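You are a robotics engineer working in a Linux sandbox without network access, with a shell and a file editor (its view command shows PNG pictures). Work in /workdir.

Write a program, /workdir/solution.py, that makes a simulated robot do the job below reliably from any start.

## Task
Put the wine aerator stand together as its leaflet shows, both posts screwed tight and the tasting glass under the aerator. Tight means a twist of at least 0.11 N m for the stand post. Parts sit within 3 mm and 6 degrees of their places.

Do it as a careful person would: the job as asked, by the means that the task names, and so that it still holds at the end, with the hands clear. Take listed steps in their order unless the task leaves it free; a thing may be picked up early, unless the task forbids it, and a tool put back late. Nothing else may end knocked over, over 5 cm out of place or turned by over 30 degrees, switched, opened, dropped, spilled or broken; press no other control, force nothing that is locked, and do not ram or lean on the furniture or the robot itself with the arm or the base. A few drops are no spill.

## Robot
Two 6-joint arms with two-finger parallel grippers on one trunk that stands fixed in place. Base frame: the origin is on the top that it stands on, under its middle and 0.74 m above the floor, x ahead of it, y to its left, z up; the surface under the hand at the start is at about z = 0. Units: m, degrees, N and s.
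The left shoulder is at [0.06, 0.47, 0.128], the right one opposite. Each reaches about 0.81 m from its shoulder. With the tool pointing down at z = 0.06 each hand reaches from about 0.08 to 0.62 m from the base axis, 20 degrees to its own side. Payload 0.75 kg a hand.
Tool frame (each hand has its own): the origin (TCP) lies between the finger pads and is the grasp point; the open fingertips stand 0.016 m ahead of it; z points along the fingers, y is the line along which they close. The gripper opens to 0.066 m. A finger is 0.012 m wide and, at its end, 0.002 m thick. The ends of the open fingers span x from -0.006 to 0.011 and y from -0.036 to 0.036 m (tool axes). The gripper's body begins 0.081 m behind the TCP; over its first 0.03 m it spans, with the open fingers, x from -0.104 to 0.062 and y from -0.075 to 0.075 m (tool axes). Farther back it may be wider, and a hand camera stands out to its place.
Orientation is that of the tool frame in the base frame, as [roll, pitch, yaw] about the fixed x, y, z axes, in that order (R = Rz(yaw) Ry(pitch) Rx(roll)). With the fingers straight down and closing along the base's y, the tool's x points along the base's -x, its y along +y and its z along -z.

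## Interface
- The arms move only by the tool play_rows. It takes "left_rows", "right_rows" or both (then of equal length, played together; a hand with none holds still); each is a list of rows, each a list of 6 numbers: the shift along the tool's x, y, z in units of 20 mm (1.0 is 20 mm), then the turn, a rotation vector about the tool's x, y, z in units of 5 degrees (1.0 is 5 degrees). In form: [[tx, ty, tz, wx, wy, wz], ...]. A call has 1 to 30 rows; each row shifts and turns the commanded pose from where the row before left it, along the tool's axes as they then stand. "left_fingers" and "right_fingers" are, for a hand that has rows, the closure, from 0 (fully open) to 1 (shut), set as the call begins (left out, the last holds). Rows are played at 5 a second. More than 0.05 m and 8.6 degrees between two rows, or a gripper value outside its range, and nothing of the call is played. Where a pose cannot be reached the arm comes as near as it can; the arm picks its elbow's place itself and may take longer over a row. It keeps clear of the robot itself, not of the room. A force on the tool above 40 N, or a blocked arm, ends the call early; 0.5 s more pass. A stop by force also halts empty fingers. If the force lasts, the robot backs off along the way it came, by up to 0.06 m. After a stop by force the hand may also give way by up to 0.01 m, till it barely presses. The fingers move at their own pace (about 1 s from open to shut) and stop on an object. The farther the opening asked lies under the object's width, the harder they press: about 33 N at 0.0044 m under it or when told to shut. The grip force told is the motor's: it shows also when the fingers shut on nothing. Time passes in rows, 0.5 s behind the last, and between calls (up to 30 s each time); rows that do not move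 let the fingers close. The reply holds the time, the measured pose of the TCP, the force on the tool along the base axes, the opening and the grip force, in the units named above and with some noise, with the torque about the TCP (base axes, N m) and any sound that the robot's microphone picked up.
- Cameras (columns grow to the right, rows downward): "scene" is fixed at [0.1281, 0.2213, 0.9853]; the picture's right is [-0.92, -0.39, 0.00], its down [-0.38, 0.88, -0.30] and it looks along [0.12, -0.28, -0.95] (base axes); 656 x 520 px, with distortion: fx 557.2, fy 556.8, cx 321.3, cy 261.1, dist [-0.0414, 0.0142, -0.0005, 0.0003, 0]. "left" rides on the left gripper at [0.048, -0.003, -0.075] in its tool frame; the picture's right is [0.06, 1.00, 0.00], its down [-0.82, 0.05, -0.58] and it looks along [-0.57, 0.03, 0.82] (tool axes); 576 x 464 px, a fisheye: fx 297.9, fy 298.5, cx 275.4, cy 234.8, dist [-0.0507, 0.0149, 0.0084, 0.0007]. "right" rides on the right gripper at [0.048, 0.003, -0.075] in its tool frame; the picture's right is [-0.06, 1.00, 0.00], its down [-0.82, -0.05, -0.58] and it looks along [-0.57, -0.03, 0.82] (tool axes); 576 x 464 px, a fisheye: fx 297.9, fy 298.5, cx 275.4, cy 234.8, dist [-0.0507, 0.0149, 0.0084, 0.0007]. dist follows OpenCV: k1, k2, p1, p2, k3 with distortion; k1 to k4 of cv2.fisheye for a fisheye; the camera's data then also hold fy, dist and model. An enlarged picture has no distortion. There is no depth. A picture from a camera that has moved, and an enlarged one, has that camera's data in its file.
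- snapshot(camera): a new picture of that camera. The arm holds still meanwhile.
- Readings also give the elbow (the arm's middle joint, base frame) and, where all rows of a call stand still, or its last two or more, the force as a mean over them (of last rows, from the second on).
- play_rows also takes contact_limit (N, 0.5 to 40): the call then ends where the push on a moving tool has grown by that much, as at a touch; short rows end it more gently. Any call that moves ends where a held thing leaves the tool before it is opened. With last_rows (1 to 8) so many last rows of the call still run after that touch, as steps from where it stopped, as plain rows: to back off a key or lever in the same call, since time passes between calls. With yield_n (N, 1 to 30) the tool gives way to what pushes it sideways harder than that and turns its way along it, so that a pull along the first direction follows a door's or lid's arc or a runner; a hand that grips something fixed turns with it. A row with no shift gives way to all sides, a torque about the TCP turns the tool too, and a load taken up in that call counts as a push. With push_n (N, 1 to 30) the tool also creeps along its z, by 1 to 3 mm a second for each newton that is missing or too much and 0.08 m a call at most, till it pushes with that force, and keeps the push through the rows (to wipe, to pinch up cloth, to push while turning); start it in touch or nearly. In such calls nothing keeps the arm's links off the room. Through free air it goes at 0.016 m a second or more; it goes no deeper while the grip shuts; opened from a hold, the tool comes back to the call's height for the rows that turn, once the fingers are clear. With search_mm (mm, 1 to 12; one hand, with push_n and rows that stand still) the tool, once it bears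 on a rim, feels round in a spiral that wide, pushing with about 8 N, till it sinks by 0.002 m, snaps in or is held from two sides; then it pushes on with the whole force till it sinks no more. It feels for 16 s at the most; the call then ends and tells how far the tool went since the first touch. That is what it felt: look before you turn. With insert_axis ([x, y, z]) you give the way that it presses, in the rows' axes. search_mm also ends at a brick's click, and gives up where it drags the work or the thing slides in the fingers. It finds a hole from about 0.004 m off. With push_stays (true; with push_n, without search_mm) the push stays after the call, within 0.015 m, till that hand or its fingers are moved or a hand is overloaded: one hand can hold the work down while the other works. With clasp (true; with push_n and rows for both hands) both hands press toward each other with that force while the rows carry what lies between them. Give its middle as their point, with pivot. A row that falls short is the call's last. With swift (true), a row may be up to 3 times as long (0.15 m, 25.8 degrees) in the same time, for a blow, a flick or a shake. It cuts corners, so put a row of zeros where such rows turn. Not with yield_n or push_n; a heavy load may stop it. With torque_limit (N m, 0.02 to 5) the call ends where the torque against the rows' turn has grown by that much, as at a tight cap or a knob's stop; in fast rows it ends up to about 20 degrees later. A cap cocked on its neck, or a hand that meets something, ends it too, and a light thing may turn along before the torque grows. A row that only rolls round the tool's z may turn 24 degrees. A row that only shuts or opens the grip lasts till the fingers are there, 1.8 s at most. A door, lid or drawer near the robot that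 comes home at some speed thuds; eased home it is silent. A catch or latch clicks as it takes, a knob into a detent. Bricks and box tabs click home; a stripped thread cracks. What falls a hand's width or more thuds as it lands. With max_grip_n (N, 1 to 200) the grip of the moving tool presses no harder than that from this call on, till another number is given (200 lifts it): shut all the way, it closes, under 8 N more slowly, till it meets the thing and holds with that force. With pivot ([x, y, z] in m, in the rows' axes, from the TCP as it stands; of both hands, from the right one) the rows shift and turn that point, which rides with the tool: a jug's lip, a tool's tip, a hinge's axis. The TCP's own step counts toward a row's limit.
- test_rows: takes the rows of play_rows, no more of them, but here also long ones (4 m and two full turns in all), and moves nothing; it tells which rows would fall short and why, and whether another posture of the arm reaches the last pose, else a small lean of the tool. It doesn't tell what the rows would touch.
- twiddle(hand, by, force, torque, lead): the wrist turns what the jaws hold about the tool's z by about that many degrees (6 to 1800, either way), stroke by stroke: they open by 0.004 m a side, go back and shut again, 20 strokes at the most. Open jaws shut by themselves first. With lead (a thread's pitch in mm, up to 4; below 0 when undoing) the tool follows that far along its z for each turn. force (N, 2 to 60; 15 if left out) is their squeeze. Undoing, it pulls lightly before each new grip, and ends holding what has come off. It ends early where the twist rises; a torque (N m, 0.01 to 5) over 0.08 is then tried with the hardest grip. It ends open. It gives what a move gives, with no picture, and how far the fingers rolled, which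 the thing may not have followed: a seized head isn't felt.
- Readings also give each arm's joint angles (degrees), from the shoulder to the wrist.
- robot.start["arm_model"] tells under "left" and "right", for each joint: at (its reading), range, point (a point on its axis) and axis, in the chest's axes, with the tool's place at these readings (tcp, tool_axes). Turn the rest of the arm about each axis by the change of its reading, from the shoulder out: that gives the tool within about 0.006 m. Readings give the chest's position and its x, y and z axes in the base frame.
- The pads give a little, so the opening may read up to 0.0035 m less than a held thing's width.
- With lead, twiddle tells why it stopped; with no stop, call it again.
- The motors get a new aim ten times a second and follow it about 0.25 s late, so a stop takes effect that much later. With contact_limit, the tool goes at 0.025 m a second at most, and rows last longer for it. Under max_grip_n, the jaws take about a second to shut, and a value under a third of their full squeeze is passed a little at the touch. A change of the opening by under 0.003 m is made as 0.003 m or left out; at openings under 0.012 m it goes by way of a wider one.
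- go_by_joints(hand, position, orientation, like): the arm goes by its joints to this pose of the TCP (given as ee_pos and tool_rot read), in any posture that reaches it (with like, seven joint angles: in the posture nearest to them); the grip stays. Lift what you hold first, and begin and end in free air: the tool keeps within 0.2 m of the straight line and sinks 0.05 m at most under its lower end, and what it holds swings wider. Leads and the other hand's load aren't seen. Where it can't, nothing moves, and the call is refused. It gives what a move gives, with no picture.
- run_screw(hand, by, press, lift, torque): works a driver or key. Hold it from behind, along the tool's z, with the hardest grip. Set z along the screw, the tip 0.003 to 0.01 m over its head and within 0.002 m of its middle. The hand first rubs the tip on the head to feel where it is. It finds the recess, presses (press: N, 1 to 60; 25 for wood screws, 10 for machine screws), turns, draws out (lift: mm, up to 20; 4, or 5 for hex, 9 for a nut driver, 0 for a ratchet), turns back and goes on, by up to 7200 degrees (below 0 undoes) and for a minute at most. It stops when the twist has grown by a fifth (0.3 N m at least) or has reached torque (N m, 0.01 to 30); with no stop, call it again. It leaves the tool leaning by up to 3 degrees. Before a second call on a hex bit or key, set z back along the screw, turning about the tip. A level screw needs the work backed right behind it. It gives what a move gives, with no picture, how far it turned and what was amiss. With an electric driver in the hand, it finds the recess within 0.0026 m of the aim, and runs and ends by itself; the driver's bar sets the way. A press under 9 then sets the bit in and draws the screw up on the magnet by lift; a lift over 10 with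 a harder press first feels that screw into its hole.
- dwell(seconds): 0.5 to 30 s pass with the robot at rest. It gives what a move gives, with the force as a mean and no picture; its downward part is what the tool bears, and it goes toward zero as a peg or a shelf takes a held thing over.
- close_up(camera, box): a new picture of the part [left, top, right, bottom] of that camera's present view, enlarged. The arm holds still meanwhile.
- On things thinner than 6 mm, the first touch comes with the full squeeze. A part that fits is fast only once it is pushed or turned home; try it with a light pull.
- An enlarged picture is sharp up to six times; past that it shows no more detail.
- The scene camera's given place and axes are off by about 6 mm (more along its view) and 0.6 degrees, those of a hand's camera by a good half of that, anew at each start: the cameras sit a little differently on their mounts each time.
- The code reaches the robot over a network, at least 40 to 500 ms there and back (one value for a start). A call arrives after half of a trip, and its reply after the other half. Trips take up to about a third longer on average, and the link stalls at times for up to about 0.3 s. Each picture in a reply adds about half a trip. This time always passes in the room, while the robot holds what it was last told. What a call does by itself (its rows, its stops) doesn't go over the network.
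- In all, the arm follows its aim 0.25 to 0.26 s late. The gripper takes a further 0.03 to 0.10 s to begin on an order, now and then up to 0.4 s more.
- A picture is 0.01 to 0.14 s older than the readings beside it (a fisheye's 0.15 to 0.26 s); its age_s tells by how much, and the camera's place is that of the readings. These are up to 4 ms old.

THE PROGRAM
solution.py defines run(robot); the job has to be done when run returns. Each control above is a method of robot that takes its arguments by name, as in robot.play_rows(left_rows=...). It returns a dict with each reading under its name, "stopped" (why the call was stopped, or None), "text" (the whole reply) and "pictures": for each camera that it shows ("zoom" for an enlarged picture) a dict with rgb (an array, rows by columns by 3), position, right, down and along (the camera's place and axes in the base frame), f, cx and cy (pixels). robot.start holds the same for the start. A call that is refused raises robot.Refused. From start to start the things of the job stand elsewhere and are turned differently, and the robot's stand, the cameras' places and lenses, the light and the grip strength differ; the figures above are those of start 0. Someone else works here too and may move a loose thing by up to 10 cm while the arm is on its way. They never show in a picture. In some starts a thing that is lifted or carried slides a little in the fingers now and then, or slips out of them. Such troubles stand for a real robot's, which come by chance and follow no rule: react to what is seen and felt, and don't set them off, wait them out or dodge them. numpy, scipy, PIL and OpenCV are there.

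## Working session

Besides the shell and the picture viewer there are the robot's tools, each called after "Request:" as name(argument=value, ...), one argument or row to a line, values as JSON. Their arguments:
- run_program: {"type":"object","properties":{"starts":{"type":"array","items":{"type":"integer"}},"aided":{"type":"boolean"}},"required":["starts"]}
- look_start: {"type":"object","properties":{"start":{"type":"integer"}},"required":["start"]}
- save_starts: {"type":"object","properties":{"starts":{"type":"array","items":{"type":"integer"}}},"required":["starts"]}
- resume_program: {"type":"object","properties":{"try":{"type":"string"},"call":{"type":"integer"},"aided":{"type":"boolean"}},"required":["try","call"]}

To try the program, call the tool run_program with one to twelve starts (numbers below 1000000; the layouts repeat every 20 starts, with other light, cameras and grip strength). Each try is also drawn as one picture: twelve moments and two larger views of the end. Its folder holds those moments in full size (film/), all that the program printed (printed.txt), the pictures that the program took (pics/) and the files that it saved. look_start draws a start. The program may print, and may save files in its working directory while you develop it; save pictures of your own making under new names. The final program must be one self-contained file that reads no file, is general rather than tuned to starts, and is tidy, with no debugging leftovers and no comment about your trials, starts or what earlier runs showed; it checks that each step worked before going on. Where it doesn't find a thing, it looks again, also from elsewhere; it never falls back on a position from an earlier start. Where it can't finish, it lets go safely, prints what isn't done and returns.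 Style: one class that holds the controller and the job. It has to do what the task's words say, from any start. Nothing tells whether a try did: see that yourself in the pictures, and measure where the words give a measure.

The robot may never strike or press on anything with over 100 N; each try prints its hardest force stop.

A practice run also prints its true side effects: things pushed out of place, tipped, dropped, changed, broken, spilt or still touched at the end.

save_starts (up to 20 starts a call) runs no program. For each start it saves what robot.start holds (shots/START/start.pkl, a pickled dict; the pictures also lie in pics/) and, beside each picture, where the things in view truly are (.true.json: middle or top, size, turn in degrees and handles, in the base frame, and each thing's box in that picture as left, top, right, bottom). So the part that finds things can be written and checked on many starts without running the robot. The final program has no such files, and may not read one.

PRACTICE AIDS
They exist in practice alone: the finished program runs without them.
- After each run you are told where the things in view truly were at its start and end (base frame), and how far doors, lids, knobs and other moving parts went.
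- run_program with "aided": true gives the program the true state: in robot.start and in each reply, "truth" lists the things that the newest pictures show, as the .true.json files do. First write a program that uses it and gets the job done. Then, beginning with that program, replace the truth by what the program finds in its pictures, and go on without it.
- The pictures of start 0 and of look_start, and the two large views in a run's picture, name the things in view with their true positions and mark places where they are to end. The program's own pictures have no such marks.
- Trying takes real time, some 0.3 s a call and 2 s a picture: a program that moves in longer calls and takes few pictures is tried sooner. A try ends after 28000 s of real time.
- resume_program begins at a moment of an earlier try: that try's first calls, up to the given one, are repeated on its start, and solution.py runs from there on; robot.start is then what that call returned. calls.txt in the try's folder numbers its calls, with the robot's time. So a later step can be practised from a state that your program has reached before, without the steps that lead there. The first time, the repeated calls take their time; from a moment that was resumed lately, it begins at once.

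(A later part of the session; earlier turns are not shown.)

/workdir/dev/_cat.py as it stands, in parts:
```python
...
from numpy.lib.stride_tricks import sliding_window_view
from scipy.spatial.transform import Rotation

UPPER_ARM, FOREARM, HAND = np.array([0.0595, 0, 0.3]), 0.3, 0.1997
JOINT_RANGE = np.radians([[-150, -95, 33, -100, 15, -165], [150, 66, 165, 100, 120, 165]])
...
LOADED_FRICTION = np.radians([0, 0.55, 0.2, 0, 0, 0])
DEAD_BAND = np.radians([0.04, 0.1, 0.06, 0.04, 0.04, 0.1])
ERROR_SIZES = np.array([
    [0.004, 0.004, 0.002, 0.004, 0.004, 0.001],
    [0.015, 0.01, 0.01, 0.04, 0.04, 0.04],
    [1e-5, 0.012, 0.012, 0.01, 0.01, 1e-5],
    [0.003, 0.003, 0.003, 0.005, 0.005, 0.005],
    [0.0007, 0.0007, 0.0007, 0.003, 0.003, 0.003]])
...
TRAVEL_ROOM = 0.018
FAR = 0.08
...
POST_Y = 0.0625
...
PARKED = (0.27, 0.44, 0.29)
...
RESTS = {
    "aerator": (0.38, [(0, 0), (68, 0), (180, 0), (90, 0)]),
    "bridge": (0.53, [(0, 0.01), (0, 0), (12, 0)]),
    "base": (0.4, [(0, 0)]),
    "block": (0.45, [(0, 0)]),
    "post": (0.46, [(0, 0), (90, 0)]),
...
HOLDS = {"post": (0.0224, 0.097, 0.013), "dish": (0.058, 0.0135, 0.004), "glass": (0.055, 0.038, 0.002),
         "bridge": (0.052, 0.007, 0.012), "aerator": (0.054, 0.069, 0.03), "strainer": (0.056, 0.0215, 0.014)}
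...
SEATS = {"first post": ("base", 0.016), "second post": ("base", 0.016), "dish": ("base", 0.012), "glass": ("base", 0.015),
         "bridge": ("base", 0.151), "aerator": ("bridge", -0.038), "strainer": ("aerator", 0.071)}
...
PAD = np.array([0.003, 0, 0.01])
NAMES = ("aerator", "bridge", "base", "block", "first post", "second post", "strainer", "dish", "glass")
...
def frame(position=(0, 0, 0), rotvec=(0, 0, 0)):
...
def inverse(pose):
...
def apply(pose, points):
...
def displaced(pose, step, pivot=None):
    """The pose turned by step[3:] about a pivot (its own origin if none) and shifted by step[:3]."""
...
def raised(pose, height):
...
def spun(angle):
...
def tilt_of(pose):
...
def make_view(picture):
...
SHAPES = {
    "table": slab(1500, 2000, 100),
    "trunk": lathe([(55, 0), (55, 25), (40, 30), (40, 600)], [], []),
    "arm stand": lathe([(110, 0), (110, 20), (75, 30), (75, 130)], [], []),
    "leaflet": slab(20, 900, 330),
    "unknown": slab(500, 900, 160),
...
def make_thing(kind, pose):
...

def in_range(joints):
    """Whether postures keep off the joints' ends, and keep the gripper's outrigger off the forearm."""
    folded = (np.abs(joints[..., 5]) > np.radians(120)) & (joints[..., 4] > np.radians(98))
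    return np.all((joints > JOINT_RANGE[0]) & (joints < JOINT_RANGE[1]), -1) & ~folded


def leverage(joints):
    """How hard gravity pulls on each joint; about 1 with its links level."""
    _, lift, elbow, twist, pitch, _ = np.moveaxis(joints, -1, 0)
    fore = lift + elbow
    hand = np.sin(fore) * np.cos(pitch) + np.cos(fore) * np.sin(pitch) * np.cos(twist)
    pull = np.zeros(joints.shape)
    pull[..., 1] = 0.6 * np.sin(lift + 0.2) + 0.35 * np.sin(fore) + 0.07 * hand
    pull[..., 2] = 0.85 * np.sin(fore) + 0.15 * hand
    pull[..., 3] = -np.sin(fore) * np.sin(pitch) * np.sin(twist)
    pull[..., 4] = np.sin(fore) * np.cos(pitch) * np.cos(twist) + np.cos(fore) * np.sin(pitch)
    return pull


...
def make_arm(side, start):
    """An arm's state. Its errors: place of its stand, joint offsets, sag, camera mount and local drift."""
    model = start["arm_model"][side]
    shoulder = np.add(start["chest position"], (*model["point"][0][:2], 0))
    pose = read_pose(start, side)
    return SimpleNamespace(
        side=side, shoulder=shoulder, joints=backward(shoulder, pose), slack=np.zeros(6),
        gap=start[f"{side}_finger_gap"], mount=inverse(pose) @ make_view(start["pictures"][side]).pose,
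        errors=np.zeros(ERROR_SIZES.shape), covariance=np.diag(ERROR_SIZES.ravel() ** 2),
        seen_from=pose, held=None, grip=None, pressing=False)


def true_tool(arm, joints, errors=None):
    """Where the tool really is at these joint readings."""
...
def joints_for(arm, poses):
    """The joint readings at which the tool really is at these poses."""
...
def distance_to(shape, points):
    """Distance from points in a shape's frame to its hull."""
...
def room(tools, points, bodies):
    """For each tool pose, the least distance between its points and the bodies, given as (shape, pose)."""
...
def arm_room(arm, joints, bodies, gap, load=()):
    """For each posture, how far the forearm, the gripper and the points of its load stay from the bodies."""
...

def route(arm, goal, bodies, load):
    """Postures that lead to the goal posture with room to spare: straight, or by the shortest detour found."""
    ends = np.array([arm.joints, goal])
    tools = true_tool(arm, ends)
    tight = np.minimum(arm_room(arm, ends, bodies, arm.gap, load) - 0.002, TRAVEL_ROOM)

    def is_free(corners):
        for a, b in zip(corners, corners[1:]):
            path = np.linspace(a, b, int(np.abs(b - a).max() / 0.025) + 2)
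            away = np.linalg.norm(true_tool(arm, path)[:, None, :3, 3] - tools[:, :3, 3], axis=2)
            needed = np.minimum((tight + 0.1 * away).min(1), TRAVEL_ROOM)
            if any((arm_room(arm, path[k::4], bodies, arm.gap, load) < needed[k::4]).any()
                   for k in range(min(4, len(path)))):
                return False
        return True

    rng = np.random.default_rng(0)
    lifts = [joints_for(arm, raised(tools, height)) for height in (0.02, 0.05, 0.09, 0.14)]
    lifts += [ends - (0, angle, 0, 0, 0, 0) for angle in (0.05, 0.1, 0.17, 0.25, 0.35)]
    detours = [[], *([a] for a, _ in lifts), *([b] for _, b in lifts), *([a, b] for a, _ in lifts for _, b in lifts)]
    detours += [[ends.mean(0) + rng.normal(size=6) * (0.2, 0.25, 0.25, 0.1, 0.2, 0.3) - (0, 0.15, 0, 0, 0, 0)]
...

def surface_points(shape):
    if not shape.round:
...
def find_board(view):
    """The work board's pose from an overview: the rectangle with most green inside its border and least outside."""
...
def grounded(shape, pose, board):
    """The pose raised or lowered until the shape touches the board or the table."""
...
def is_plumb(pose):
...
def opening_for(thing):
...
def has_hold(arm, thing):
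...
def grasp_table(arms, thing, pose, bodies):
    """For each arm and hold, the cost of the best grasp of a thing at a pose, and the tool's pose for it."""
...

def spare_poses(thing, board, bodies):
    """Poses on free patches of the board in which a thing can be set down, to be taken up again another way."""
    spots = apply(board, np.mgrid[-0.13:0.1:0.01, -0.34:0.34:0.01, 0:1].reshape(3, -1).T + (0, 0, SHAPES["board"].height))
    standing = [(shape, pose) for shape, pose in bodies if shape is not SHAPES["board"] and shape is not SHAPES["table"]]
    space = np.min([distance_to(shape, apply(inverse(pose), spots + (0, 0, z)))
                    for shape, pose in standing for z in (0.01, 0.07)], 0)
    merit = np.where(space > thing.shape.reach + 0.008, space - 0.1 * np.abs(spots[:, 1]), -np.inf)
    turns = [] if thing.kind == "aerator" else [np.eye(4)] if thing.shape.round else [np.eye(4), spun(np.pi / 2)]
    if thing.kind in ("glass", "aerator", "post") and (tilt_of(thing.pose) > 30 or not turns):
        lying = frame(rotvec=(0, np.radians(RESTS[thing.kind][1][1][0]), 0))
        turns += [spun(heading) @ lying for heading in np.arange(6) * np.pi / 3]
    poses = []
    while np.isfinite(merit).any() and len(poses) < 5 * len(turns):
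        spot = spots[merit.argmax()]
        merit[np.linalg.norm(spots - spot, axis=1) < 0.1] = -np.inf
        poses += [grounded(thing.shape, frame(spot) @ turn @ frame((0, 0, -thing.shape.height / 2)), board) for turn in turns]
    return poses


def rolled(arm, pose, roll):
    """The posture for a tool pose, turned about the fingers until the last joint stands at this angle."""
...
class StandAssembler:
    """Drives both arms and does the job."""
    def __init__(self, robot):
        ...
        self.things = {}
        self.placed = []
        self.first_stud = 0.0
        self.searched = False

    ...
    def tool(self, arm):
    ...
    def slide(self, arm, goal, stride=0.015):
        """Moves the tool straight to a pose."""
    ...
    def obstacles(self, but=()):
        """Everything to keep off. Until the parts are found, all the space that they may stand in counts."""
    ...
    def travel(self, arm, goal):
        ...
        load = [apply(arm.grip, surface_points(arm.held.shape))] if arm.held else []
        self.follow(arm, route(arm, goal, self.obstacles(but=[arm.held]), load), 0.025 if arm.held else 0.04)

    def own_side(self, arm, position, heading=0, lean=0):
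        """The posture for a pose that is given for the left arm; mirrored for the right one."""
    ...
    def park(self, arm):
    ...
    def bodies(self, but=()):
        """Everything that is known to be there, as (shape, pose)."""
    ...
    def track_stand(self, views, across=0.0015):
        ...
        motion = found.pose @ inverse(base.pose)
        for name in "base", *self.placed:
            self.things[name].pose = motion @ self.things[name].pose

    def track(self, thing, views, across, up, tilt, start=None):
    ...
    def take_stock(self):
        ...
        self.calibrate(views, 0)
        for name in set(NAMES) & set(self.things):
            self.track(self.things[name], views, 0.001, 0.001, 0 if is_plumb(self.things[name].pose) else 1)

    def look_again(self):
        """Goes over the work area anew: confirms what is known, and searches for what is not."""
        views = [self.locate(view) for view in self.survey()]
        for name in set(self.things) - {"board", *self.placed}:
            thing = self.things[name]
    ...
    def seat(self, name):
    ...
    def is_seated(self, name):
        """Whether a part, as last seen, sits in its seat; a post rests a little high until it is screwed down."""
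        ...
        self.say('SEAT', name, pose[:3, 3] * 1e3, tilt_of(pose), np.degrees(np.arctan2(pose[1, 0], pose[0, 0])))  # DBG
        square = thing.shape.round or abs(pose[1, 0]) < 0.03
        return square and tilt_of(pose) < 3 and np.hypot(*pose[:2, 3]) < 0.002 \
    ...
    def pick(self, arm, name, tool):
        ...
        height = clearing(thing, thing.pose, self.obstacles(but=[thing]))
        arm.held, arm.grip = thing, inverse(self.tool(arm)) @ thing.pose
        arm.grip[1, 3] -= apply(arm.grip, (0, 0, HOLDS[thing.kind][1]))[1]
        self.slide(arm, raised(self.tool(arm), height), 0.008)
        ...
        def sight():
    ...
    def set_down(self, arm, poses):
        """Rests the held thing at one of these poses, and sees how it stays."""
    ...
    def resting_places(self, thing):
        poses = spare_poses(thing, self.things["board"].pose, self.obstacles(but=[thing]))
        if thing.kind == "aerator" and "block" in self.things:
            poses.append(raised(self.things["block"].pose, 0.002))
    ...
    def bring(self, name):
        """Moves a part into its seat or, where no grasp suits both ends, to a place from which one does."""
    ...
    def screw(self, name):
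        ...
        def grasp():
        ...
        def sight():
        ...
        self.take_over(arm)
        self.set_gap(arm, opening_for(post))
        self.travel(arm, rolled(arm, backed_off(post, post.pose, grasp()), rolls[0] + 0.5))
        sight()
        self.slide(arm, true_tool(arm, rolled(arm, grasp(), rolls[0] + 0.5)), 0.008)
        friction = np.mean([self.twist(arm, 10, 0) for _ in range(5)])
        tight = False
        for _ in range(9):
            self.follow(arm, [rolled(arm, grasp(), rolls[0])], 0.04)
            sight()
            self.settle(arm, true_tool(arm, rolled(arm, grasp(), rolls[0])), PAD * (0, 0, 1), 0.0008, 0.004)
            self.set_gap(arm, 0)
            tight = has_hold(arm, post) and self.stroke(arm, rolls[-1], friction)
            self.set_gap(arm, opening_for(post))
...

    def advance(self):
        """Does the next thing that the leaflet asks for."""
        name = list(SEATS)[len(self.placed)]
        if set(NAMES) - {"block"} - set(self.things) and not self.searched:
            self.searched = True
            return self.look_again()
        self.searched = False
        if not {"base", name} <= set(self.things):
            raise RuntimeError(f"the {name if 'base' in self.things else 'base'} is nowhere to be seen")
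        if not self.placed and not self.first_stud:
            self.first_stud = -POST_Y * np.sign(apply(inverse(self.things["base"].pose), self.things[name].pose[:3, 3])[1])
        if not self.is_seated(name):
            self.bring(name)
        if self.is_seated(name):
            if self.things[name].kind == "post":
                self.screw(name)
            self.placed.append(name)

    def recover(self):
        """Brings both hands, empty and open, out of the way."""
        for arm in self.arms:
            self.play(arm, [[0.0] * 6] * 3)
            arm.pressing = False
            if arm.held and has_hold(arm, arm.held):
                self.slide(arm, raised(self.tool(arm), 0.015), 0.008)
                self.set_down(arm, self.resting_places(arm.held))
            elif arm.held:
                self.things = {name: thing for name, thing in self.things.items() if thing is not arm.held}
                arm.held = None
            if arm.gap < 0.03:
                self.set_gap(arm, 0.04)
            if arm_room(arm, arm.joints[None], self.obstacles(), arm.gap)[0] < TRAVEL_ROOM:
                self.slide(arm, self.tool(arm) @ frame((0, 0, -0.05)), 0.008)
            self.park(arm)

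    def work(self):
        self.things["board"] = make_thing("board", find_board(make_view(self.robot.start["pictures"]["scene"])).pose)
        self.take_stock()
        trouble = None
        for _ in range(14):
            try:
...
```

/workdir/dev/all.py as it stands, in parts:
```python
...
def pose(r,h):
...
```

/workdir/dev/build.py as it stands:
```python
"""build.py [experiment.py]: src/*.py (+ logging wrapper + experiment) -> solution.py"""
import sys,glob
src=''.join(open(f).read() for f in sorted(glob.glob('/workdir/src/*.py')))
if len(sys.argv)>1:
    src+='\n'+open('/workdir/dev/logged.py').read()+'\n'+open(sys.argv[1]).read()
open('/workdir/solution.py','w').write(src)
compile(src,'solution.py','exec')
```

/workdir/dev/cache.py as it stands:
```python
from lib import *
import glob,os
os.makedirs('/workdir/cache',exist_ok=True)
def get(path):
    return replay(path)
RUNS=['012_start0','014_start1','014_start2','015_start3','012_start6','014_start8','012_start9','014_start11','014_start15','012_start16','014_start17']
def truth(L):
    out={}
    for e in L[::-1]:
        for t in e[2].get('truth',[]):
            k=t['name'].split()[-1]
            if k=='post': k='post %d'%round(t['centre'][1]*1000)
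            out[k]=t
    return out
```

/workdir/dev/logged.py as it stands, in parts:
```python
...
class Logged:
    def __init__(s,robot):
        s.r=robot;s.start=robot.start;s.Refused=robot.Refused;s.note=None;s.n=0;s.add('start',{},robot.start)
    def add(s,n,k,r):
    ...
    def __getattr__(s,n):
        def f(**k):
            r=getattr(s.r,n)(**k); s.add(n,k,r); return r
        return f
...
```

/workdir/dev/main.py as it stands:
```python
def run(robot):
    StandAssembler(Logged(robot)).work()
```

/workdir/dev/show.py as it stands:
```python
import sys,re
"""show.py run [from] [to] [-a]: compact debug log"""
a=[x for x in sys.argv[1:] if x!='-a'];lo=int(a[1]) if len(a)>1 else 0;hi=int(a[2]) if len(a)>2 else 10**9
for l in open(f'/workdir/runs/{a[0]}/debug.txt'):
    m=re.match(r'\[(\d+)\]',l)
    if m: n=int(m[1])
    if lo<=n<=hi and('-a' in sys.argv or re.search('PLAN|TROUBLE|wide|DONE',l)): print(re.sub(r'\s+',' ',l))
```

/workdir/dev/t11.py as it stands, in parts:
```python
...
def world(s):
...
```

```bash
cd /workdir
for s in 3 4 5 6; do python3 dev/show.py 019_start$s -a | grep -E "lower|PLAN|SEAT" | awk '/PLAN/{printf "\n%s %s: ",$3,$4} /lower/{printf "%s ",$(NF)=="]"?$(NF-1):$NF}' | tr -d ']' | cut -c1-200; done; echo; python3 dev/show.py 019_start5 344 357 -a;  python3 dev/show.py 019_start5 398 412 -a; python3 dev/show.py 019_start5 534 610 -a | grep -v line
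```

```text
first post: 9.47 6.56 6.06 6.16 
second post: 10.53 8.63 4.21 4.11 4.15 
dish L: 5.09 1.77 1.39 1.29 
dish L: 
dish L: 2.78 2.03 0.84 -0.64 
glass L: 2.04 1.18 1.18 
bridge R: 15. 11.8 7.22 3.41 0.22 0.32 0.2 
bridge R: 12.1 10.21 7.8 5. 1.01 -1.91 

first post: 12.12 6.43 10.21 11.17 7.77 6.46 4.47 4.37 
second post: 10.4 6.94 4.61 4.51 4.51 
dish L: 
dish L: 
dish L: 
dish L: 
dish L: 
dish L: 

first post: 7.72 6.37 4.2 4.36 
second post: 12.14 12.14 12.27 11.94 8.64 5.13 3.97 3.99 
dish L: 11.07 7.54 3.76 1.81 1.8 
dish R: 
dish L: 
dish L: 6.9 4.32 2.11 0.83 0.54 
dish L: -0.04 -0.34 -0.42 
glass L: 0.16 0.06 2.04 0.13 4.11 3.71 4.45 1.37 -1.04 -1.04 
glass R: 
glass R: 
glass R: 

first post: 11.78 9.28 8.79 4.08 3.99 3.9 
second post: 13.28 10.58 7.98 5.98 4.18 4.17 
dish R: 2.39 1.38 -0.91 -1.11 
glass R: 2.08 -0.7 -0.71 
bridge R: 10.88 6.87 3.09 1.67 -0.32 -0.34 
bridge R: 

[344] SEAT dish [-108.91 0.68 -11.48] 0.0873 -8.97 
[344] PLAN dish R 0.0 2.17 True 
[348] track dish 0.58 161 [-0.63 0.04 0.51 0. 0. 0. ] 
[354] at grasp [ 0.5 -0.45 -0.37 -0.41 0.11 -0.11] 
[355] gap 0.0568 
[356] TROUBLE the right arm was stopped: stopped in row 9 (right hand): the held thing left the tool; the commanded pose is now the measured one 
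[398] track strainer 0.62 1130 [ 0.5 -0.13 -0.14 0. 0. 0. ] 
[398] track block 0.69 720 [ 0.49 0.06 -0.2 0. 0. -0.02] 
[398] track base 0.63 973 [-0.14 -0.1 -0.43 0. 0. -0.15] 
[398] track aerator 0.63 1182 [ 0.3 0.14 -0.44 0. 0. 0. ] 
[398] track bridge 0.7 761 [ 0.54 0.34 -0.12 -0. -0. 0.11] 
[398] track glass 0.43 969 [ 0.16 0.12 -0.29 0. 0. 0. ] 
[398] SEAT dish [-107.67 2.02 -11.93] 0.0873 1.14 
[398] PLAN dish L 0.0 2.15 True 
[402] track dish 0.62 165 [-0.3 0.03 0.28 0. 0. 0. ] 
[409] at grasp [-0.01 0.37 0.92 -0.13 -0.21 0.07] 
[410] gap 0.0564 
[411] TROUBLE the left arm was stopped: stopped in row 10 (left hand): the held thing left the tool; the commanded pose is now the measured one 
[534] stand 0.55 344 [-0. 0.01 0. -0. 0. -0.02] 
[534] track dish 0.69 165 [-0.19 0.06 0. 0.04 0.48 -0. ] 
[534] SEAT dish [-0.41 0.32 -0.52] 0.92 14.93 
[534] SEAT glass [-44.61 177.17 -14.98] 0.79 1.19 
[534] PLAN glass L 0.0 1.84 True 
[538] track glass 0.45 154 [-0.29 0.56 -0. 0. 0. 0. ] 
[542] at grasp [ 0.35 -0.8 -0.1 0.05 0.08 -0.1 ] 
[543] gap 0.0547 
[546] held 1 0.53 106 [ 0.43 0.12 -0.22 -0.01 0.44 0. ] 
[549] stand 0.54 411 [-0. 0.03 0. -0. -0. -0.03] 
[549] held 1 0.54 106 [-1.13 -0.09 0.4 0.07 -0.66 -0. ] 
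[552] stand 0.55 382 [-0.02 0.04 0. -0. -0. -0.02] 
[552] held 1 0.53 106 [ 0.19 -0.14 -0.07 0.1 0.11 -0. ] 
[565] lower -0.7 [-0.36 0.15 0.16] 
[566] lower -3.0 [-0.37 -0.14 0.06] 
[568] stand 0.53 351 [-0.02 0.12 0. -0. -0. -0.02] 
[568] held 1 0.53 114 [ 0.23 -0.04 -0.03 0.07 0.3 0. ] 
[568] SEAT glass [-0.39 -0.46 -0. ] 4.09 -14.99 
[571] stand 0.53 386 [-0.09 0.3 0. -0. -0. -0.02] 
[571] held 1 0.53 106 [ 0.08 -0.05 -0.05 0.02 -0. -0. ] 
[580] lower -0.3 [ 1.59 -0.61 2.04] 
[581] lower -3.0 [1.26 0.18 0.13] 
[583] stand 0.43 340 [-0.32 0.81 0. -0. -0. -0.03] 
[583] held 1 0.5 116 [0.24 0.03 0.06 0.02 0.65 0. ] 
[583] SEAT glass [ 1.44 -0.17 -0.31] 12.2 -14.34 
[586] stand 0.4 275 [ 0.28 -5. 0. 0. -0. 0.45] 
[586] held 1 0.52 114 [-0.12 -0.05 -0.01 0.03 -0.21 -0. ] 
[599] lower 2.0 [ 0.07 -0.35 4.11] 
[600] lower -0.5 [0.12 0.26 3.71] 
[602] stand 0.4 214 [ 0.27 -8.36 0. 0. 0. 0.73] 
[602] held 1 0.63 88 [-2.94 -0.01 -0.28 0. -5.32 -0. ] 
[602] SEAT glass [1.4 5.16 4.56] 35.9 -11.14 
[605] stand 0.23 129 [-0.15 0.46 0. -0. -0. 0.63] 
[605] held 1 0.56 51 [ 0.31 -0.08 0.15 0.1 1.21 0.01] 
[608] TROUBLE the left arm was stopped: stopped in row 4 (left hand): the force on the tool passed its limit at 46 N (the readings are from after the stop); the commanded pose is now the measured one 
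```

```bash
cd /workdir; cat > dev/ed.py <<'E'
"""from ed import rep; rep(file_prefix, old, new)"""
import glob
def rep(prefix,a,b,n=1):
    f=glob.glob(f'/workdir/src/{prefix}*.py')[0];s=open(f).read()
    assert s.count(a)==n,(s.count(a),a)
    open(f,'w').write(s.replace(a,b))
def swap(prefix,start,end,new):
    """replace from start up to (not including) end"""
    f=glob.glob(f'/workdir/src/{prefix}*.py')[0];s=open(f).read()
    assert s.count(start)==1,(s.count(start),start)
    a=s.index(start);b=s.index(end,a+1) if end else len(s)
    open(f,'w').write(s[:a]+new+s[b:])
E
cd dev; python3 - <<'E'
from ed import *
rep('60','''        for name in "base", *self.placed:
            self.things[name].pose = motion @ self.things[name].pose
''','''        base.pose = found.pose
        for name in self.placed:
            self.things[name].pose = motion @ self.things[name].pose
''')
rep('60','for name in set(NAMES) & set(self.things):','for name in list(self.things)[1:]:')
rep('60','for name in set(self.things) - {"board", *self.placed}:','for name in sorted(set(self.things) - {"board", *self.placed}):')
rep('00','DEAD_BAND = np.radians([0.04, 0.1, 0.06, 0.04, 0.04, 0.1])','DEAD_BAND = np.radians([0.04, 0.15, 0.06, 0.15, 0.06, 0.15])')
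E
cat > mock.py <<'E'
"""mock.py first step [noise]: kinematic dry run of the job on the layouts"""
from t11 import *
import traceback
class Mock(StandAssembler):
    log=None
    def say(s,*a):
        if a[0]=='PLAN': s.log.append(f"{a[1][:3]} {a[2]}{a[3]:.0f}"+('' if a[5] is True else f' via {a[5][0][:2]}/{a[5][1]:.0f}')+f' {a[4]-1.5:.1f}')
        if a[0]=='TROUBLE': s.log.append(f'!!{a[1]}');s.bad+=1
        if s.bad>2: raise KeyboardInterrupt
    def play(s,arm,rows,**o): return {'stopped':None}
    def follow(s,arm,path,stride,**o):
        fine=np.vstack([np.linspace(a,b,max(2,int(np.abs(a-b).max()/.02)+2)) for a,b in zip([arm.joints,*path],path)])
        near=[t for t in s.things.values() if t is not arm.held and t is not s.target]
        bod=[(sh,t.pose@pl) for t in near for sh,pl in t.members if t.kind not in('board','base')]
        r=arm_room(arm,fine,bod,arm.gap).min()
        if r<.002: s.log.append(f'(touch {r*1e3:.0f})')
        if not in_range(fine).all(): s.log.append(f'(range {np.degrees(fine[~in_range(fine)][-1]).round()})')
        arm.joints=np.array(path[-1])
    def set_gap(s,arm,gap,**o):
        arm.gap=gap or HOLDS[s.target.kind][0]-.0015
    def pick(s,arm,name,tool): s.target=s.things[name];super().pick(arm,name,tool)
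    def screw(s,name): s.target=s.things[name];super().screw(name)
    def look(s,arm): return None
    def track(s,*a,**k): return True
    def track_stand(s,*a,**k): pass
    def track_held(s,arm,view):
        if s.noise and not getattr(arm.held,'slid',0):
            arm.held.slid=1;arm.grip=displaced(arm.grip,np.r_[s.rng.normal(size=3)*(.001,0,.001),0,s.rng.normal()*.025,0],PAD)
        s.bodies()
    def twist(s,arm,d,sink): arm.joints=arm.joints+np.radians([0,0,0,0,0,d]);return .1
    def stroke(s,arm,end,f): arm.joints=np.r_[arm.joints[:5],end];return True
    def lower(s,arm,goal): s.slide(arm,goal);return 0
    def take_stock(s): pass
    def look_again(s): s.things.update(s.all)
def mock(s,seed=0,move=()):
    w=world(s);job=Mock(SimpleNamespace(start=w.robot.start,Refused=OSError));job.things=w.things;job.all=dict(w.things);job.log=[];job.bad=0;job.target=None
    job.noise=seed>0;rng=job.rng=np.random.default_rng(seed*100+s)
    for arm in job.arms:
        if seed: arm.errors=rng.normal(size=(5,6))*ERROR_SIZES*[[.5],[.8],[.5],[0],[0]]
        arm.joints=job.own_side(arm,PARKED)
    for n in move:
        th=job.things[n]
        for _ in range(99):
            a=rng.uniform(0,6.3);P=grounded(th.shape,frame(np.r_[np.cos(a),np.sin(a),0]*rng.uniform(.04,.1))@th.pose,job.things['board'].pose)
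            if abs(P[2,3]-th.pose[2,3])<.001 and room(P[None],surface_points(th.shape),[b for b in job.obstacles(but=[th]) if b[0] is not SHAPES['board'] and b[0] is not SHAPES['table']])[0]>.012: th.pose=P;break
    return job
if __name__=='__main__':
  import builtins
  seed=int(sys.argv[3]) if len(sys.argv)>3 else 0
  for s in (range(int(sys.argv[1]),20,int(sys.argv[2])) if ',' not in sys.argv[1] else map(int,sys.argv[1].strip(',').split(','))):
    job=mock(s,seed,('dish','glass','aerator','strainer') if seed>=10 else ());t0=time.time()
    try: job.do_steps()
    except KeyboardInterrupt: pass
    except Exception as e: job.log.append('CRASH '+traceback.format_exc()[-300:])
    print(f"{s:2} {time.time()-t0:.0f}s {'ok' if len(job.placed)==7 else 'FAIL'}",' | '.join(job.log),flush=True)
E
python3 - <<'E'
from ed import *
swap('60','    def work(self):',None,'''    def do_steps(self):
        trouble = None
        for _ in range(24):
            try:
                if trouble:
                    self.recover()
                trouble = None
                if len(self.placed) == len(SEATS):
                    return self.recover()
                self.advance()
            except (RuntimeError, self.robot.Refused) as error:
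                trouble = error
                self.say('TROUBLE', error)  # DBG

    def work(self):
        self.things["board"] = make_thing("board", find_board(make_view(self.robot.start["pictures"]["scene"])).pose)
        self.take_stock()
        self.do_steps()
        print("Not done:", [name for name in SEATS if name not in self.placed])
''')
E
export OMP_NUM_THREADS=1; python3 mock.py 1 2 > /tmp/o1 & python3 mock.py 0 2; wait; cat /tmp/o1
```

```text
 0 15s ok fir L20 0.1 | sec L0 0.0 | dis L0 0.7 | gla R0 0.2 | bri R10 0.1 | aer R30 0.6 | !!the right arm has no free way | aer R30 0.3 | str R20 0.9 | (touch 1) | (touch 1)
 2 21s ok fir L20 0.1 | sec L0 0.0 | dis L0 0.7 | gla L0 0.2 | bri R10 0.1 | aer R20 0.1 | str R20 0.8 | !!the right arm has no free way | !!the right arm has no free way | str R20 0.8 | (touch 1) | (touch 1)
 4 13s FAIL fir L30 0.2 | sec L10 0.0 | (range [-60.  40.  33.   0. 106. 145.]) | dis L0 via [0.19 0.18]/0 inf | !!no hand can take the dish to its place | (range [-52.  30.  44.   0. 106. 121.]) | dis L0 via [0.19 0.18]/0 inf | !!no hand can take the dish to its place | dis L0 via [0.19 0.18]/0 inf | !!no hand can take the dish to its place
 6 12s ok fir L30 0.2 | sec L10 0.0 | (range [-60.  40.  33.   0. 106. 145.]) | dis R0 0.7 | (range [-52.  30.  44.   0. 106. 121.]) | gla R0 0.2 | bri R0 0.0 | aer R10 0.1 | str R10 0.8 | (touch 1) | (touch 1)
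 8 12s ok fir L20 0.1 | sec L0 0.0 | dis L0 0.7 | gla L0 0.2 | bri R10 0.1 | aer L20 0.2 | str R20 0.9 | (touch 1) | (touch 1)
10 14s FAIL fir L30 0.2 | sec L10 0.0 | (range [-60.  40.  33.   0. 106. 145.]) | dis L0 via [0.23 0.12]/0 inf | !!no hand can take the dish to its place | (range [-52.  30.  44.   0. 106. 121.]) | dis L0 via [0.23 0.12]/0 inf | !!no hand can take the dish to its place | dis L0 via [0.23 0.12]/0 inf | !!no hand can take the dish to its place
12 14s FAIL fir L30 0.2 | sec L10 0.0 | (range [-60.  40.  34.  -0. 106. 145.]) | dis L0 via [0.26 0.13]/0 inf | !!no hand can take the dish to its place | (range [-52.  30.  45.  -0. 106. 121.]) | dis L0 via [0.26 0.13]/0 inf | !!no hand can take the dish to its place | dis L0 via [0.26 0.13]/0 inf | !!no hand can take the dish to its place
14 13s ok fir L20 0.1 | sec L0 0.0 | dis R0 0.7 | gla L0 0.2 | bri R10 0.1 | aer R20 0.2 | str L20 0.8 | (touch 1) | (touch 1)
16 24s ok fir L20 0.1 | sec L0 0.0 | dis L0 0.7 | gla L70 via [0.16 0.15]/0 3.9 | gla L0 0.2 | bri R10 0.1 | aer L20 0.1 | str R10 0.8 | (touch 1) | (touch 1) | (range [ 66.  32.  29.  -0. 109.   1.]) | (range [ 63.  29.  33.  -0. 109.   1.])
18 13s ok fir L20 0.1 | sec L0 0.0 | dis L0 0.7 | gla L0 0.2 | bri R10 0.1 | aer R20 0.2 | str R20 0.9 | (touch 1) | (touch 1)
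 1 11s ok fir L20 0.1 | sec L0 0.0 | dis R0 0.7 | gla L60 1.3 | bri R10 0.1 | aer L20 0.2 | str R20 0.9 | (touch 1) | (touch 1)
 3 14s ok fir L20 0.1 | sec L0 0.0 | dis L0 0.7 | gla L0 0.2 | bri R10 0.1 | aer L20 0.2 | str R20 0.9 | (touch 1) | (touch 1)
 5 14s ok fir L20 0.1 | sec L0 0.0 | dis L0 0.7 | gla L0 0.2 | bri R10 0.1 | aer L20 0.2 | str R20 0.9 | (touch 1) | (touch 1)
 7 13s ok fir L20 0.1 | sec L0 0.0 | dis L0 0.7 | gla L0 0.2 | bri R10 0.1 | aer R20 0.2 | str R20 0.9 | (touch 1) | (touch 1)
 9 7s FAIL fir L20 0.1 | sec L0 0.0 | dis R50 2.3 | !!the right arm has no free way | !!the dish cannot be set down the way it is held | !!the dish cannot be set down the way it is held
11 12s ok fir L20 0.1 | sec L0 0.0 | dis L0 0.7 | gla R0 0.2 | bri R10 0.1 | aer R20 0.2 | str R20 0.9 | (touch 1) | (touch 1)
13 13s ok fir L20 0.1 | sec L0 0.0 | dis L0 0.7 | gla L0 0.2 | bri R10 0.1 | aer R20 0.2 | str R20 0.9 | (touch 1) | (touch 1)
15 12s ok fir L10 0.0 | (range [ 60.  40.  34.  -0. 106. 145.]) | sec L0 0.0 | (range [ 51.  29.  46.  -0. 105. 121.]) | dis L0 0.7 | gla L0 0.2 | bri R20 0.3 | aer R30 0.4 | str R30 1.1 | (touch 0) | (touch 0)
17 14s ok fir L20 0.1 | sec L0 0.0 | dis R0 0.7 | gla L0 0.2 | bri R10 0.1 | aer R20 0.3 | !!the right arm has no free way | aer R20 0.3 | str R20 0.9 | (touch 1) | (touch 1)
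19 13s ok fir L20 0.1 | sec L0 0.0 | dis L0 0.7 | gla L0 0.2 | bri R10 0.1 | aer R20 0.2 | str R20 0.9 | (touch 1) | (touch 1)
```

```bash
cd /workdir/dev; python3 - <<'E'
from ed import *
rep('00','from scipy.spatial.transform import Rotation\n','from scipy.sparse.csgraph import dijkstra\nfrom scipy.spatial.transform import Rotation\n')
swap('40','def route(arm','def surface_points','''def waypoints(arm, ends):
    """Postures for a way between two to lead through: above them, back along their fingers, and strewn around."""
    rng, tools = np.random.default_rng(0), true_tool(arm, ends)
    near = [raised(tools @ frame((0, 0, -back)), up) for back in (0, 0.05, 0.1) for up in (0, 0.025, 0.05, 0.08, 0.12, 0.17)]
    near = np.vstack([ends, joints_for(arm, np.vstack(near[1:]))])
    strewn = ends[0] + rng.uniform(-0.3, 1.3, (150, 1)).clip(0, 1) * (ends[1] - ends[0])
    strewn += rng.uniform(0.2, 1, (150, 1)) * rng.normal((0, -0.3, 0, 0, 0, 0), (0.2, 0.2, 0.25, 0.1, 0.2, 0.2), (150, 6))
    return np.vstack([near, *(ends - (0, angle, 0, 0, 0, 0) for angle in (0.05, 0.1, 0.2, 0.35)), strewn])


def route(arm, goal, bodies, load):
    """Postures that lead to the goal posture by a short way. It keeps its distance, the more the farther from its ends."""
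    def is_free(postures, growth):
        away = np.linalg.norm(true_tool(arm, postures)[:, None, :3, 3] - places, axis=2)
        needed = np.minimum((tight + growth * away).min(1), TRAVEL_ROOM)
        return in_range(postures, -0.06) & (arm_room(arm, postures, bodies, arm.gap, load) > needed)

    def is_open(a, b, growth):
        path = np.linspace(a, b, int(np.abs(b - a).max() / 0.02) + 3)[1:-1]
        return all(is_free(path[k::4], growth).all() for k in range(min(4, len(path))))

    ends = np.array([arm.joints, goal])
    places = true_tool(arm, ends)[:, :3, 3]
    tight = arm_room(arm, ends, bodies, arm.gap, load) - 0.002
    for growth in 0.12, 0.02:
        if is_open(*ends, growth):
            return ends[1:]
        nodes = waypoints(arm, ends)[2:]
        nodes = np.vstack([ends, nodes[in_range(nodes) & is_free(nodes, growth)]])
        lengths = np.linalg.norm((nodes[:, None] - nodes) * (0.5, 0.55, 0.45, 0.2, 0.25, 0.15), axis=2) + 0.04
        cleared = set()
        for _ in range(400):
            total, before = dijkstra(lengths, indices=1, return_predecessors=True)
            if np.isinf(total[0]):
                break
            way = [0]
            while way[-1] != 1:
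                way.append(before[way[-1]])
            for a, b in sorted(set(zip(way, way[1:])) - cleared):
                if not is_open(nodes[a], nodes[b], growth):
                    lengths[a, b] = lengths[b, a] = np.inf
                    break
                cleared.add((a, b))
            else:
                return nodes[way[1:]]
    raise RuntimeError(f"the {arm.side} arm has no free way")


''')
swap('40','def in_range','def leverage','''def in_range(joints, margin=0.0):
    """Whether postures keep off the joints' ends, and keep the gripper's outrigger off the forearm."""
    folded = (np.abs(joints[..., 5]) > np.radians(120) - margin) & (joints[..., 4] > np.radians(98) - margin)
    return np.all((joints > JOINT_RANGE[0] + margin) & (joints < JOINT_RANGE[1] - margin), -1) & ~folded


''')
rep('60','''        self.follow(arm, route(arm, goal, self.obstacles(but=[arm.held]), load), 0.025 if arm.held else 0.04)
''','''        for posture in route(arm, goal, self.obstacles(but=[arm.held]), load):
            self.follow(arm, [posture], 0.025 if arm.held else 0.04)
''')
rep('60','''        for _ in range(9):
            self.follow(arm, [rolled(arm, grasp(), rolls[0])], 0.04)
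            sight()
''','''        for _ in range(9):
            self.follow(arm, [rolled(arm, grasp(), rolls[0])], 0.04)
            if tight:
                break
            sight()
''')
rep('60','''            self.set_gap(arm, opening_for(post))
            if tight:
                break
''','''            self.set_gap(arm, opening_for(post))
''')
E
cat > t15.py <<'E'
from mock import *
job=mock(4);B=job.things['base'].pose
job.things['first post'].pose=B@frame((0,-POST_Y,.016));job.things['second post'].pose=B@frame((0,POST_Y,.016))
th=job.things['dish'];bod=job.obstacles(but=[th])
for P in [th.pose,job.seat('dish')]+job.resting_places(th):
    t=grasp_table(job.arms,th,P,bod);print(P[:3,3],t.costs[:,:14:2].round(1).tolist())
E
export OMP_NUM_THREADS=1; python3 t15.py & python3 mock.py 0,2,17,9,6; wait
```

```text
[0.19 0.18 0.01] [[0.0, 0.0, 0.1, 0.2, 0.3, 0.4, 0.6], [inf, inf, inf, 0.3, 1.2, inf, inf]]
[ 0.32 -0.05  0.02] [[inf, inf, inf, inf, inf, inf, inf], [0.7, inf, inf, inf, inf, inf, inf]]
[0.43 0.1  0.01] [[0.0, 0.0, 0.0, 0.1, 0.3, 0.4, inf], [inf, inf, inf, 0.3, 0.3, 0.3, inf]]
[0.33 0.12 0.01] [[0.0, 0.0, 0.0, 0.2, 0.3, 0.4, inf], [inf, inf, 0.6, inf, inf, inf, inf]]
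[0.21 0.19 0.01] [[0.0, 0.0, 0.1, 0.2, 0.3, 0.4, 0.6], [inf, inf, inf, 0.4, 1.5, inf, inf]]
[0.4  0.2  0.01] [[0.0, 0.0, 0.0, 0.2, 0.3, 0.4, inf], [inf, inf, inf, inf, inf, inf, inf]]
[0.3  0.24 0.01] [[0.0, 0.0, 0.1, 0.2, 0.3, 0.4, 1.2], [inf, inf, inf, inf, inf, inf, inf]]
 0 15s ok fir L20 0.1 | sec L0 0.0 | dis L0 0.7 | gla R0 0.2 | bri R10 0.1 | aer R30 0.6 | str R20 0.9 | (touch 1) | (touch 1)
 2 14s ok fir L20 0.1 | sec L0 0.0 | dis L0 0.7 | gla L0 0.2 | bri R10 0.1 | aer R20 0.1 | str R20 0.8 | (touch 1) | (touch 1)
17 14s ok fir L20 0.1 | sec L0 0.0 | dis R0 0.7 | gla L0 0.2 | bri R10 0.1 | aer R20 0.3 | str R20 0.9 | (touch 1) | (touch 1)
 9 17s ok fir L20 0.1 | sec L0 0.0 | dis R50 2.3 | gla L0 0.2 | bri R10 0.1 | aer R20 0.2 | str R10 0.8 | (touch 1) | (touch 1) | (range [ 66.  32.  29.  -0. 109.   1.]) | (range [ 63.  29.  33.  -0. 109.   1.])
 6 9s FAIL fir L30 0.2 | sec L10 0.0 | (range [ -60.   40.   33.    0.  106. -145.]) | dis R0 0.7 | !!the left arm has no free way | !!the left arm has no free way | !!the left arm has no free way
```

```bash
cd /workdir/dev; python3 - <<'E'
from ed import *
rep('40','return in_range(postures, -0.06) & (arm_room(arm, postures, bodies, arm.gap, load) > needed)','return arm_room(arm, postures, bodies, arm.gap, load) > needed')
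swap('40','def in_range','def leverage','''def in_range(joints):
    """Whether postures keep off the joints' ends, and keep the gripper's outrigger off the forearm."""
    folded = (np.abs(joints[..., 5]) > np.radians(120)) & (joints[..., 4] > np.radians(98))
    return np.all((joints > JOINT_RANGE[0]) & (joints < JOINT_RANGE[1]), -1) & ~folded


''')
swap('55','def spare_poses','def rolled','''def spare_poses(thing, board, bodies):
    """Poses on free patches all along the board in which a thing can be set down, to be taken up again another way."""
    bands = np.mgrid[-0.12:0.1:0.01, -0.315:0.315:0.01, 0:1].T.reshape(-1, 3)
    spots = apply(board, bands + (0, 0, SHAPES["board"].height))
    standing = [(shape, pose) for shape, pose in bodies if shape is not SHAPES["board"] and shape is not SHAPES["table"]]
    space = np.min([distance_to(shape, apply(inverse(pose), spots + (0, 0, z)))
                    for shape, pose in standing for z in (0.01, 0.07)], 0).clip(0, FAR) - 0.02 * spots[:, 0]
    best = [band[space[band].argmax()] for band in np.array_split(np.arange(len(spots)), 7)]
    turns = [] if thing.kind == "aerator" else [np.eye(4)] if thing.shape.round else [np.eye(4), spun(np.pi / 2)]
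    if thing.kind in ("glass", "aerator", "post") and (tilt_of(thing.pose) > 30 or not turns):
        lying = frame(rotvec=(0, np.radians(RESTS[thing.kind][1][1][0]), 0))
        turns += [spun(heading) @ lying for heading in np.arange(6) * np.pi / 3]
    poses = np.array([grounded(thing.shape, frame(spot) @ turn @ frame((0, 0, -thing.shape.height / 2)), board)
                      for spot in spots[best] for turn in turns])
    return list(poses[room(poses, surface_points(thing.shape), standing) > 0.012])


''')
rep('60','''            self.follow(arm, [rolled(arm, grasp(), rolls[0])], 0.04)
            if tight:
''','''            self.follow(arm, [rolled(arm, grasp(), rolls[0] + 0.5 * tight)], 0.04)
            if tight:
''')
rep('60','''        poses = spare_poses(thing, self.things["board"].pose, self.obstacles(but=[thing]))
''','''        poses = spare_poses(thing, self.things["board"].pose, self.obstacles(but=[thing]) + self.holders)
''')
rep('60','''        self.placed = []
''','''        self.placed = []
        self.holders = []
''')
rep('60','''            self.track(self.things[name], views, 0.001, 0.001, 0 if is_plumb(self.things[name].pose) else 1)
''','''            self.track(self.things[name], views, 0.001, 0.001, 0 if is_plumb(self.things[name].pose) else 1)
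        self.holders = [(thing.shape, thing.pose) for thing in self.things.values() if thing.kind in ("post", "bridge")]
''')
E
sed -i "s/job.all=dict(w.things);/job.all=dict(w.things);job.holders=[(t.shape,t.pose) for t in w.things.values() if t.kind in('post','bridge')];/" mock.py
sed -i "s/if r<.002:/if r<.002 and s.target.kind!='strainer':/" mock.py
export OMP_NUM_THREADS=1; python3 mock.py 4,10,12,16 & python3 mock.py 6,15,9,1; wait
```

```text
 6 14s ok fir L30 0.2 | sec L10 0.0 | dis R0 0.7 | gla R0 0.2 | bri R0 0.0 | aer R10 0.1 | str R10 0.8
 4 25s ok fir L30 0.2 | sec L10 0.0 | dis R30 via [ 0.43 -0.09]/0 2.6 | dis R0 0.7 | gla L50 1.7 | bri R0 0.0 | aer R10 0.1 | str R10 0.8
15 14s ok fir L10 0.0 | sec L0 0.0 | dis L0 0.7 | gla L0 0.2 | bri R20 0.3 | aer R30 0.4 | str R30 1.1
 9 17s ok fir L20 0.1 | sec L0 0.0 | dis R50 2.3 | gla L0 0.2 | bri R10 0.1 | aer R20 0.2 | str R10 0.8 | (range [ 66.  32.  29.  -0. 109.   1.]) | (range [ 63.  29.  33.  -0. 109.   1.])
10 21s ok fir L30 0.2 | sec L10 0.0 | dis R20 via [ 0.43 -0.09]/0 2.2 | dis R0 0.7 | gla R0 0.2 | bri R0 0.0 | aer R10 0.1 | str R10 0.8
 1 15s ok fir L20 0.1 | sec L0 0.0 | dis R0 0.7 | gla L60 1.3 | bri R10 0.1 | aer L20 0.2 | str R20 0.9
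12 31s ok fir L30 0.2 | sec L10 0.0 | dis R20 via [ 0.43 -0.09]/0 2.3 | dis R0 0.7 | gla L40 via [ 0.43 -0.09]/0 2.1 | gla R0 0.2 | bri R0 0.0 | aer R10 0.1 | str R10 0.8
16 36s ok fir L20 0.1 | sec L0 0.0 | dis L0 0.7 | gla L70 via [0.17 0.23]/0 3.9 | gla L0 0.2 | bri R10 0.1 | aer L20 0.1 | str R10 0.8 | (range [ 66.  32.  29.  -0. 109.   1.]) | (range [ 63.  29.  33.  -0. 109.   1.])
```

```bash
cd /workdir/dev; python3 - <<'E'
from ed import *
swap('60','    def advance(self):',None,'''    def advance(self):
        """Does the next thing that the leaflet asks for."""
        name = next(name for name in SEATS if name not in self.placed)
        if set(NAMES) - {"block"} - set(self.things) and not self.searched:
            self.searched = True
            return self.look_again()
        self.searched = False
        if not {"base", name} <= set(self.things):
            raise RuntimeError(f"the {name if 'base' in self.things else 'base'} is nowhere to be seen")
        if not self.first_stud:
            self.first_stud = -POST_Y * np.sign(apply(inverse(self.things["base"].pose), self.things[name].pose[:3, 3])[1])
        if not self.is_seated(name):
            self.bring(name)
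        if self.is_seated(name):
            if self.things[name].kind == "post":
                self.screw(name)
            self.placed.append(name)

    def recover(self):
        """Brings both hands, empty and open, out of the way."""
        for arm in sorted(self.arms, key=lambda arm: not arm.held):
            self.play(arm, [[0.0] * 6] * 3)
            arm.pressing = False
            if arm.held and has_hold(arm, arm.held):
                lifted = joints_for(arm, raised(self.tool(arm), 0.02))
                if in_range(lifted):
                    self.follow(arm, [lifted], 0.008)
                self.set_down(arm, [arm.origin, *self.resting_places(arm.held)])
            elif arm.held:
                self.things = {name: thing for name, thing in self.things.items() if thing is not arm.held}
                arm.held = None
            if arm.gap < 0.03:
                self.set_gap(arm, 0.04)
            self.park(arm)

    def do_steps(self):
        trouble = None
        for _ in range(24):
            try:
                if trouble:
                    self.recover()
                trouble = None
                if len(self.placed) == len(SEATS):
                    return self.recover()
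                self.advance()
            except (RuntimeError, self.robot.Refused) as error:
                trouble = error
                self.say('TROUBLE', error)  # DBG

    def work(self):
        self.things["board"] = make_thing("board", find_board(make_view(self.robot.start["pictures"]["scene"])).pose)
        self.take_stock()
        self.do_steps()
        print("Not done:", [name for name in SEATS if name not in self.placed])
''')
rep('60','''        arm.held, arm.grip = thing, inverse(self.tool(arm)) @ thing.pose
''','''        arm.held, arm.origin, arm.grip = thing, thing.pose, inverse(self.tool(arm)) @ thing.pose
''')
rep('40','seen_from=pose, held=None, grip=None, pressing=False)','seen_from=pose, held=None, origin=None, grip=None, pressing=False)')
rep('60','np.hypot(*pose[:2, 3]) < 0.002 \\','np.hypot(*pose[:2, 3]) < (0.002 if thing.kind == "glass" else 0.003) \\')
rep('60','abs(pose[1, 0]) < 0.03','abs(pose[1, 0]) < 0.05')
s=open('logged.py').read()
s=s.replace("s.note=None;s.n=0;","s.note=None;s.n=0;s.job=None;")
s=s.replace("            r=getattr(s.r,n)(**k); s.add","            if s.job:\n                with open('states.pkl','ab') as f: pickle.dump((s.n-1,state_of(s.job)),f)\n            r=getattr(s.r,n)(**k); s.add")
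s+='''def state_of(job):
    name=lambda t:next((n for n,x in job.things.items() if x is t),None)
    return dict(things={n:(t.kind,t.pose) for n,t in job.things.items()},arms=[dict(vars(a),held=name(a.held)) for a in job.arms],
                rest={k:v for k,v in vars(job).items() if k not in('robot','arms','things','holders')},holders=[(next(k for k in SHAPES if SHAPES[k] is sh),p) for sh,p in job.holders])
def restore(job,st):
    job.things={n:make_thing(*v) for n,v in st['things'].items()};job.arms=[SimpleNamespace(**dict(a,held=job.things.get(a['held']))) for a in st['arms']]
    vars(job).update(st['rest']);job.holders=[(SHAPES[k],p) for k,p in st['holders']];return job
'''
open('logged.py','w').write(s)
open('main.py','w').write('''def run(robot):
    robot=Logged(robot);robot.job=StandAssembler(robot);robot.job.work()
    print(*[l[:110] for l in open("debug.txt") if "TROUBLE" in l][:6],sep="")
''')
E
cd ..; python3 dev/build.py dev/main.py
```

```text
(no output)
```

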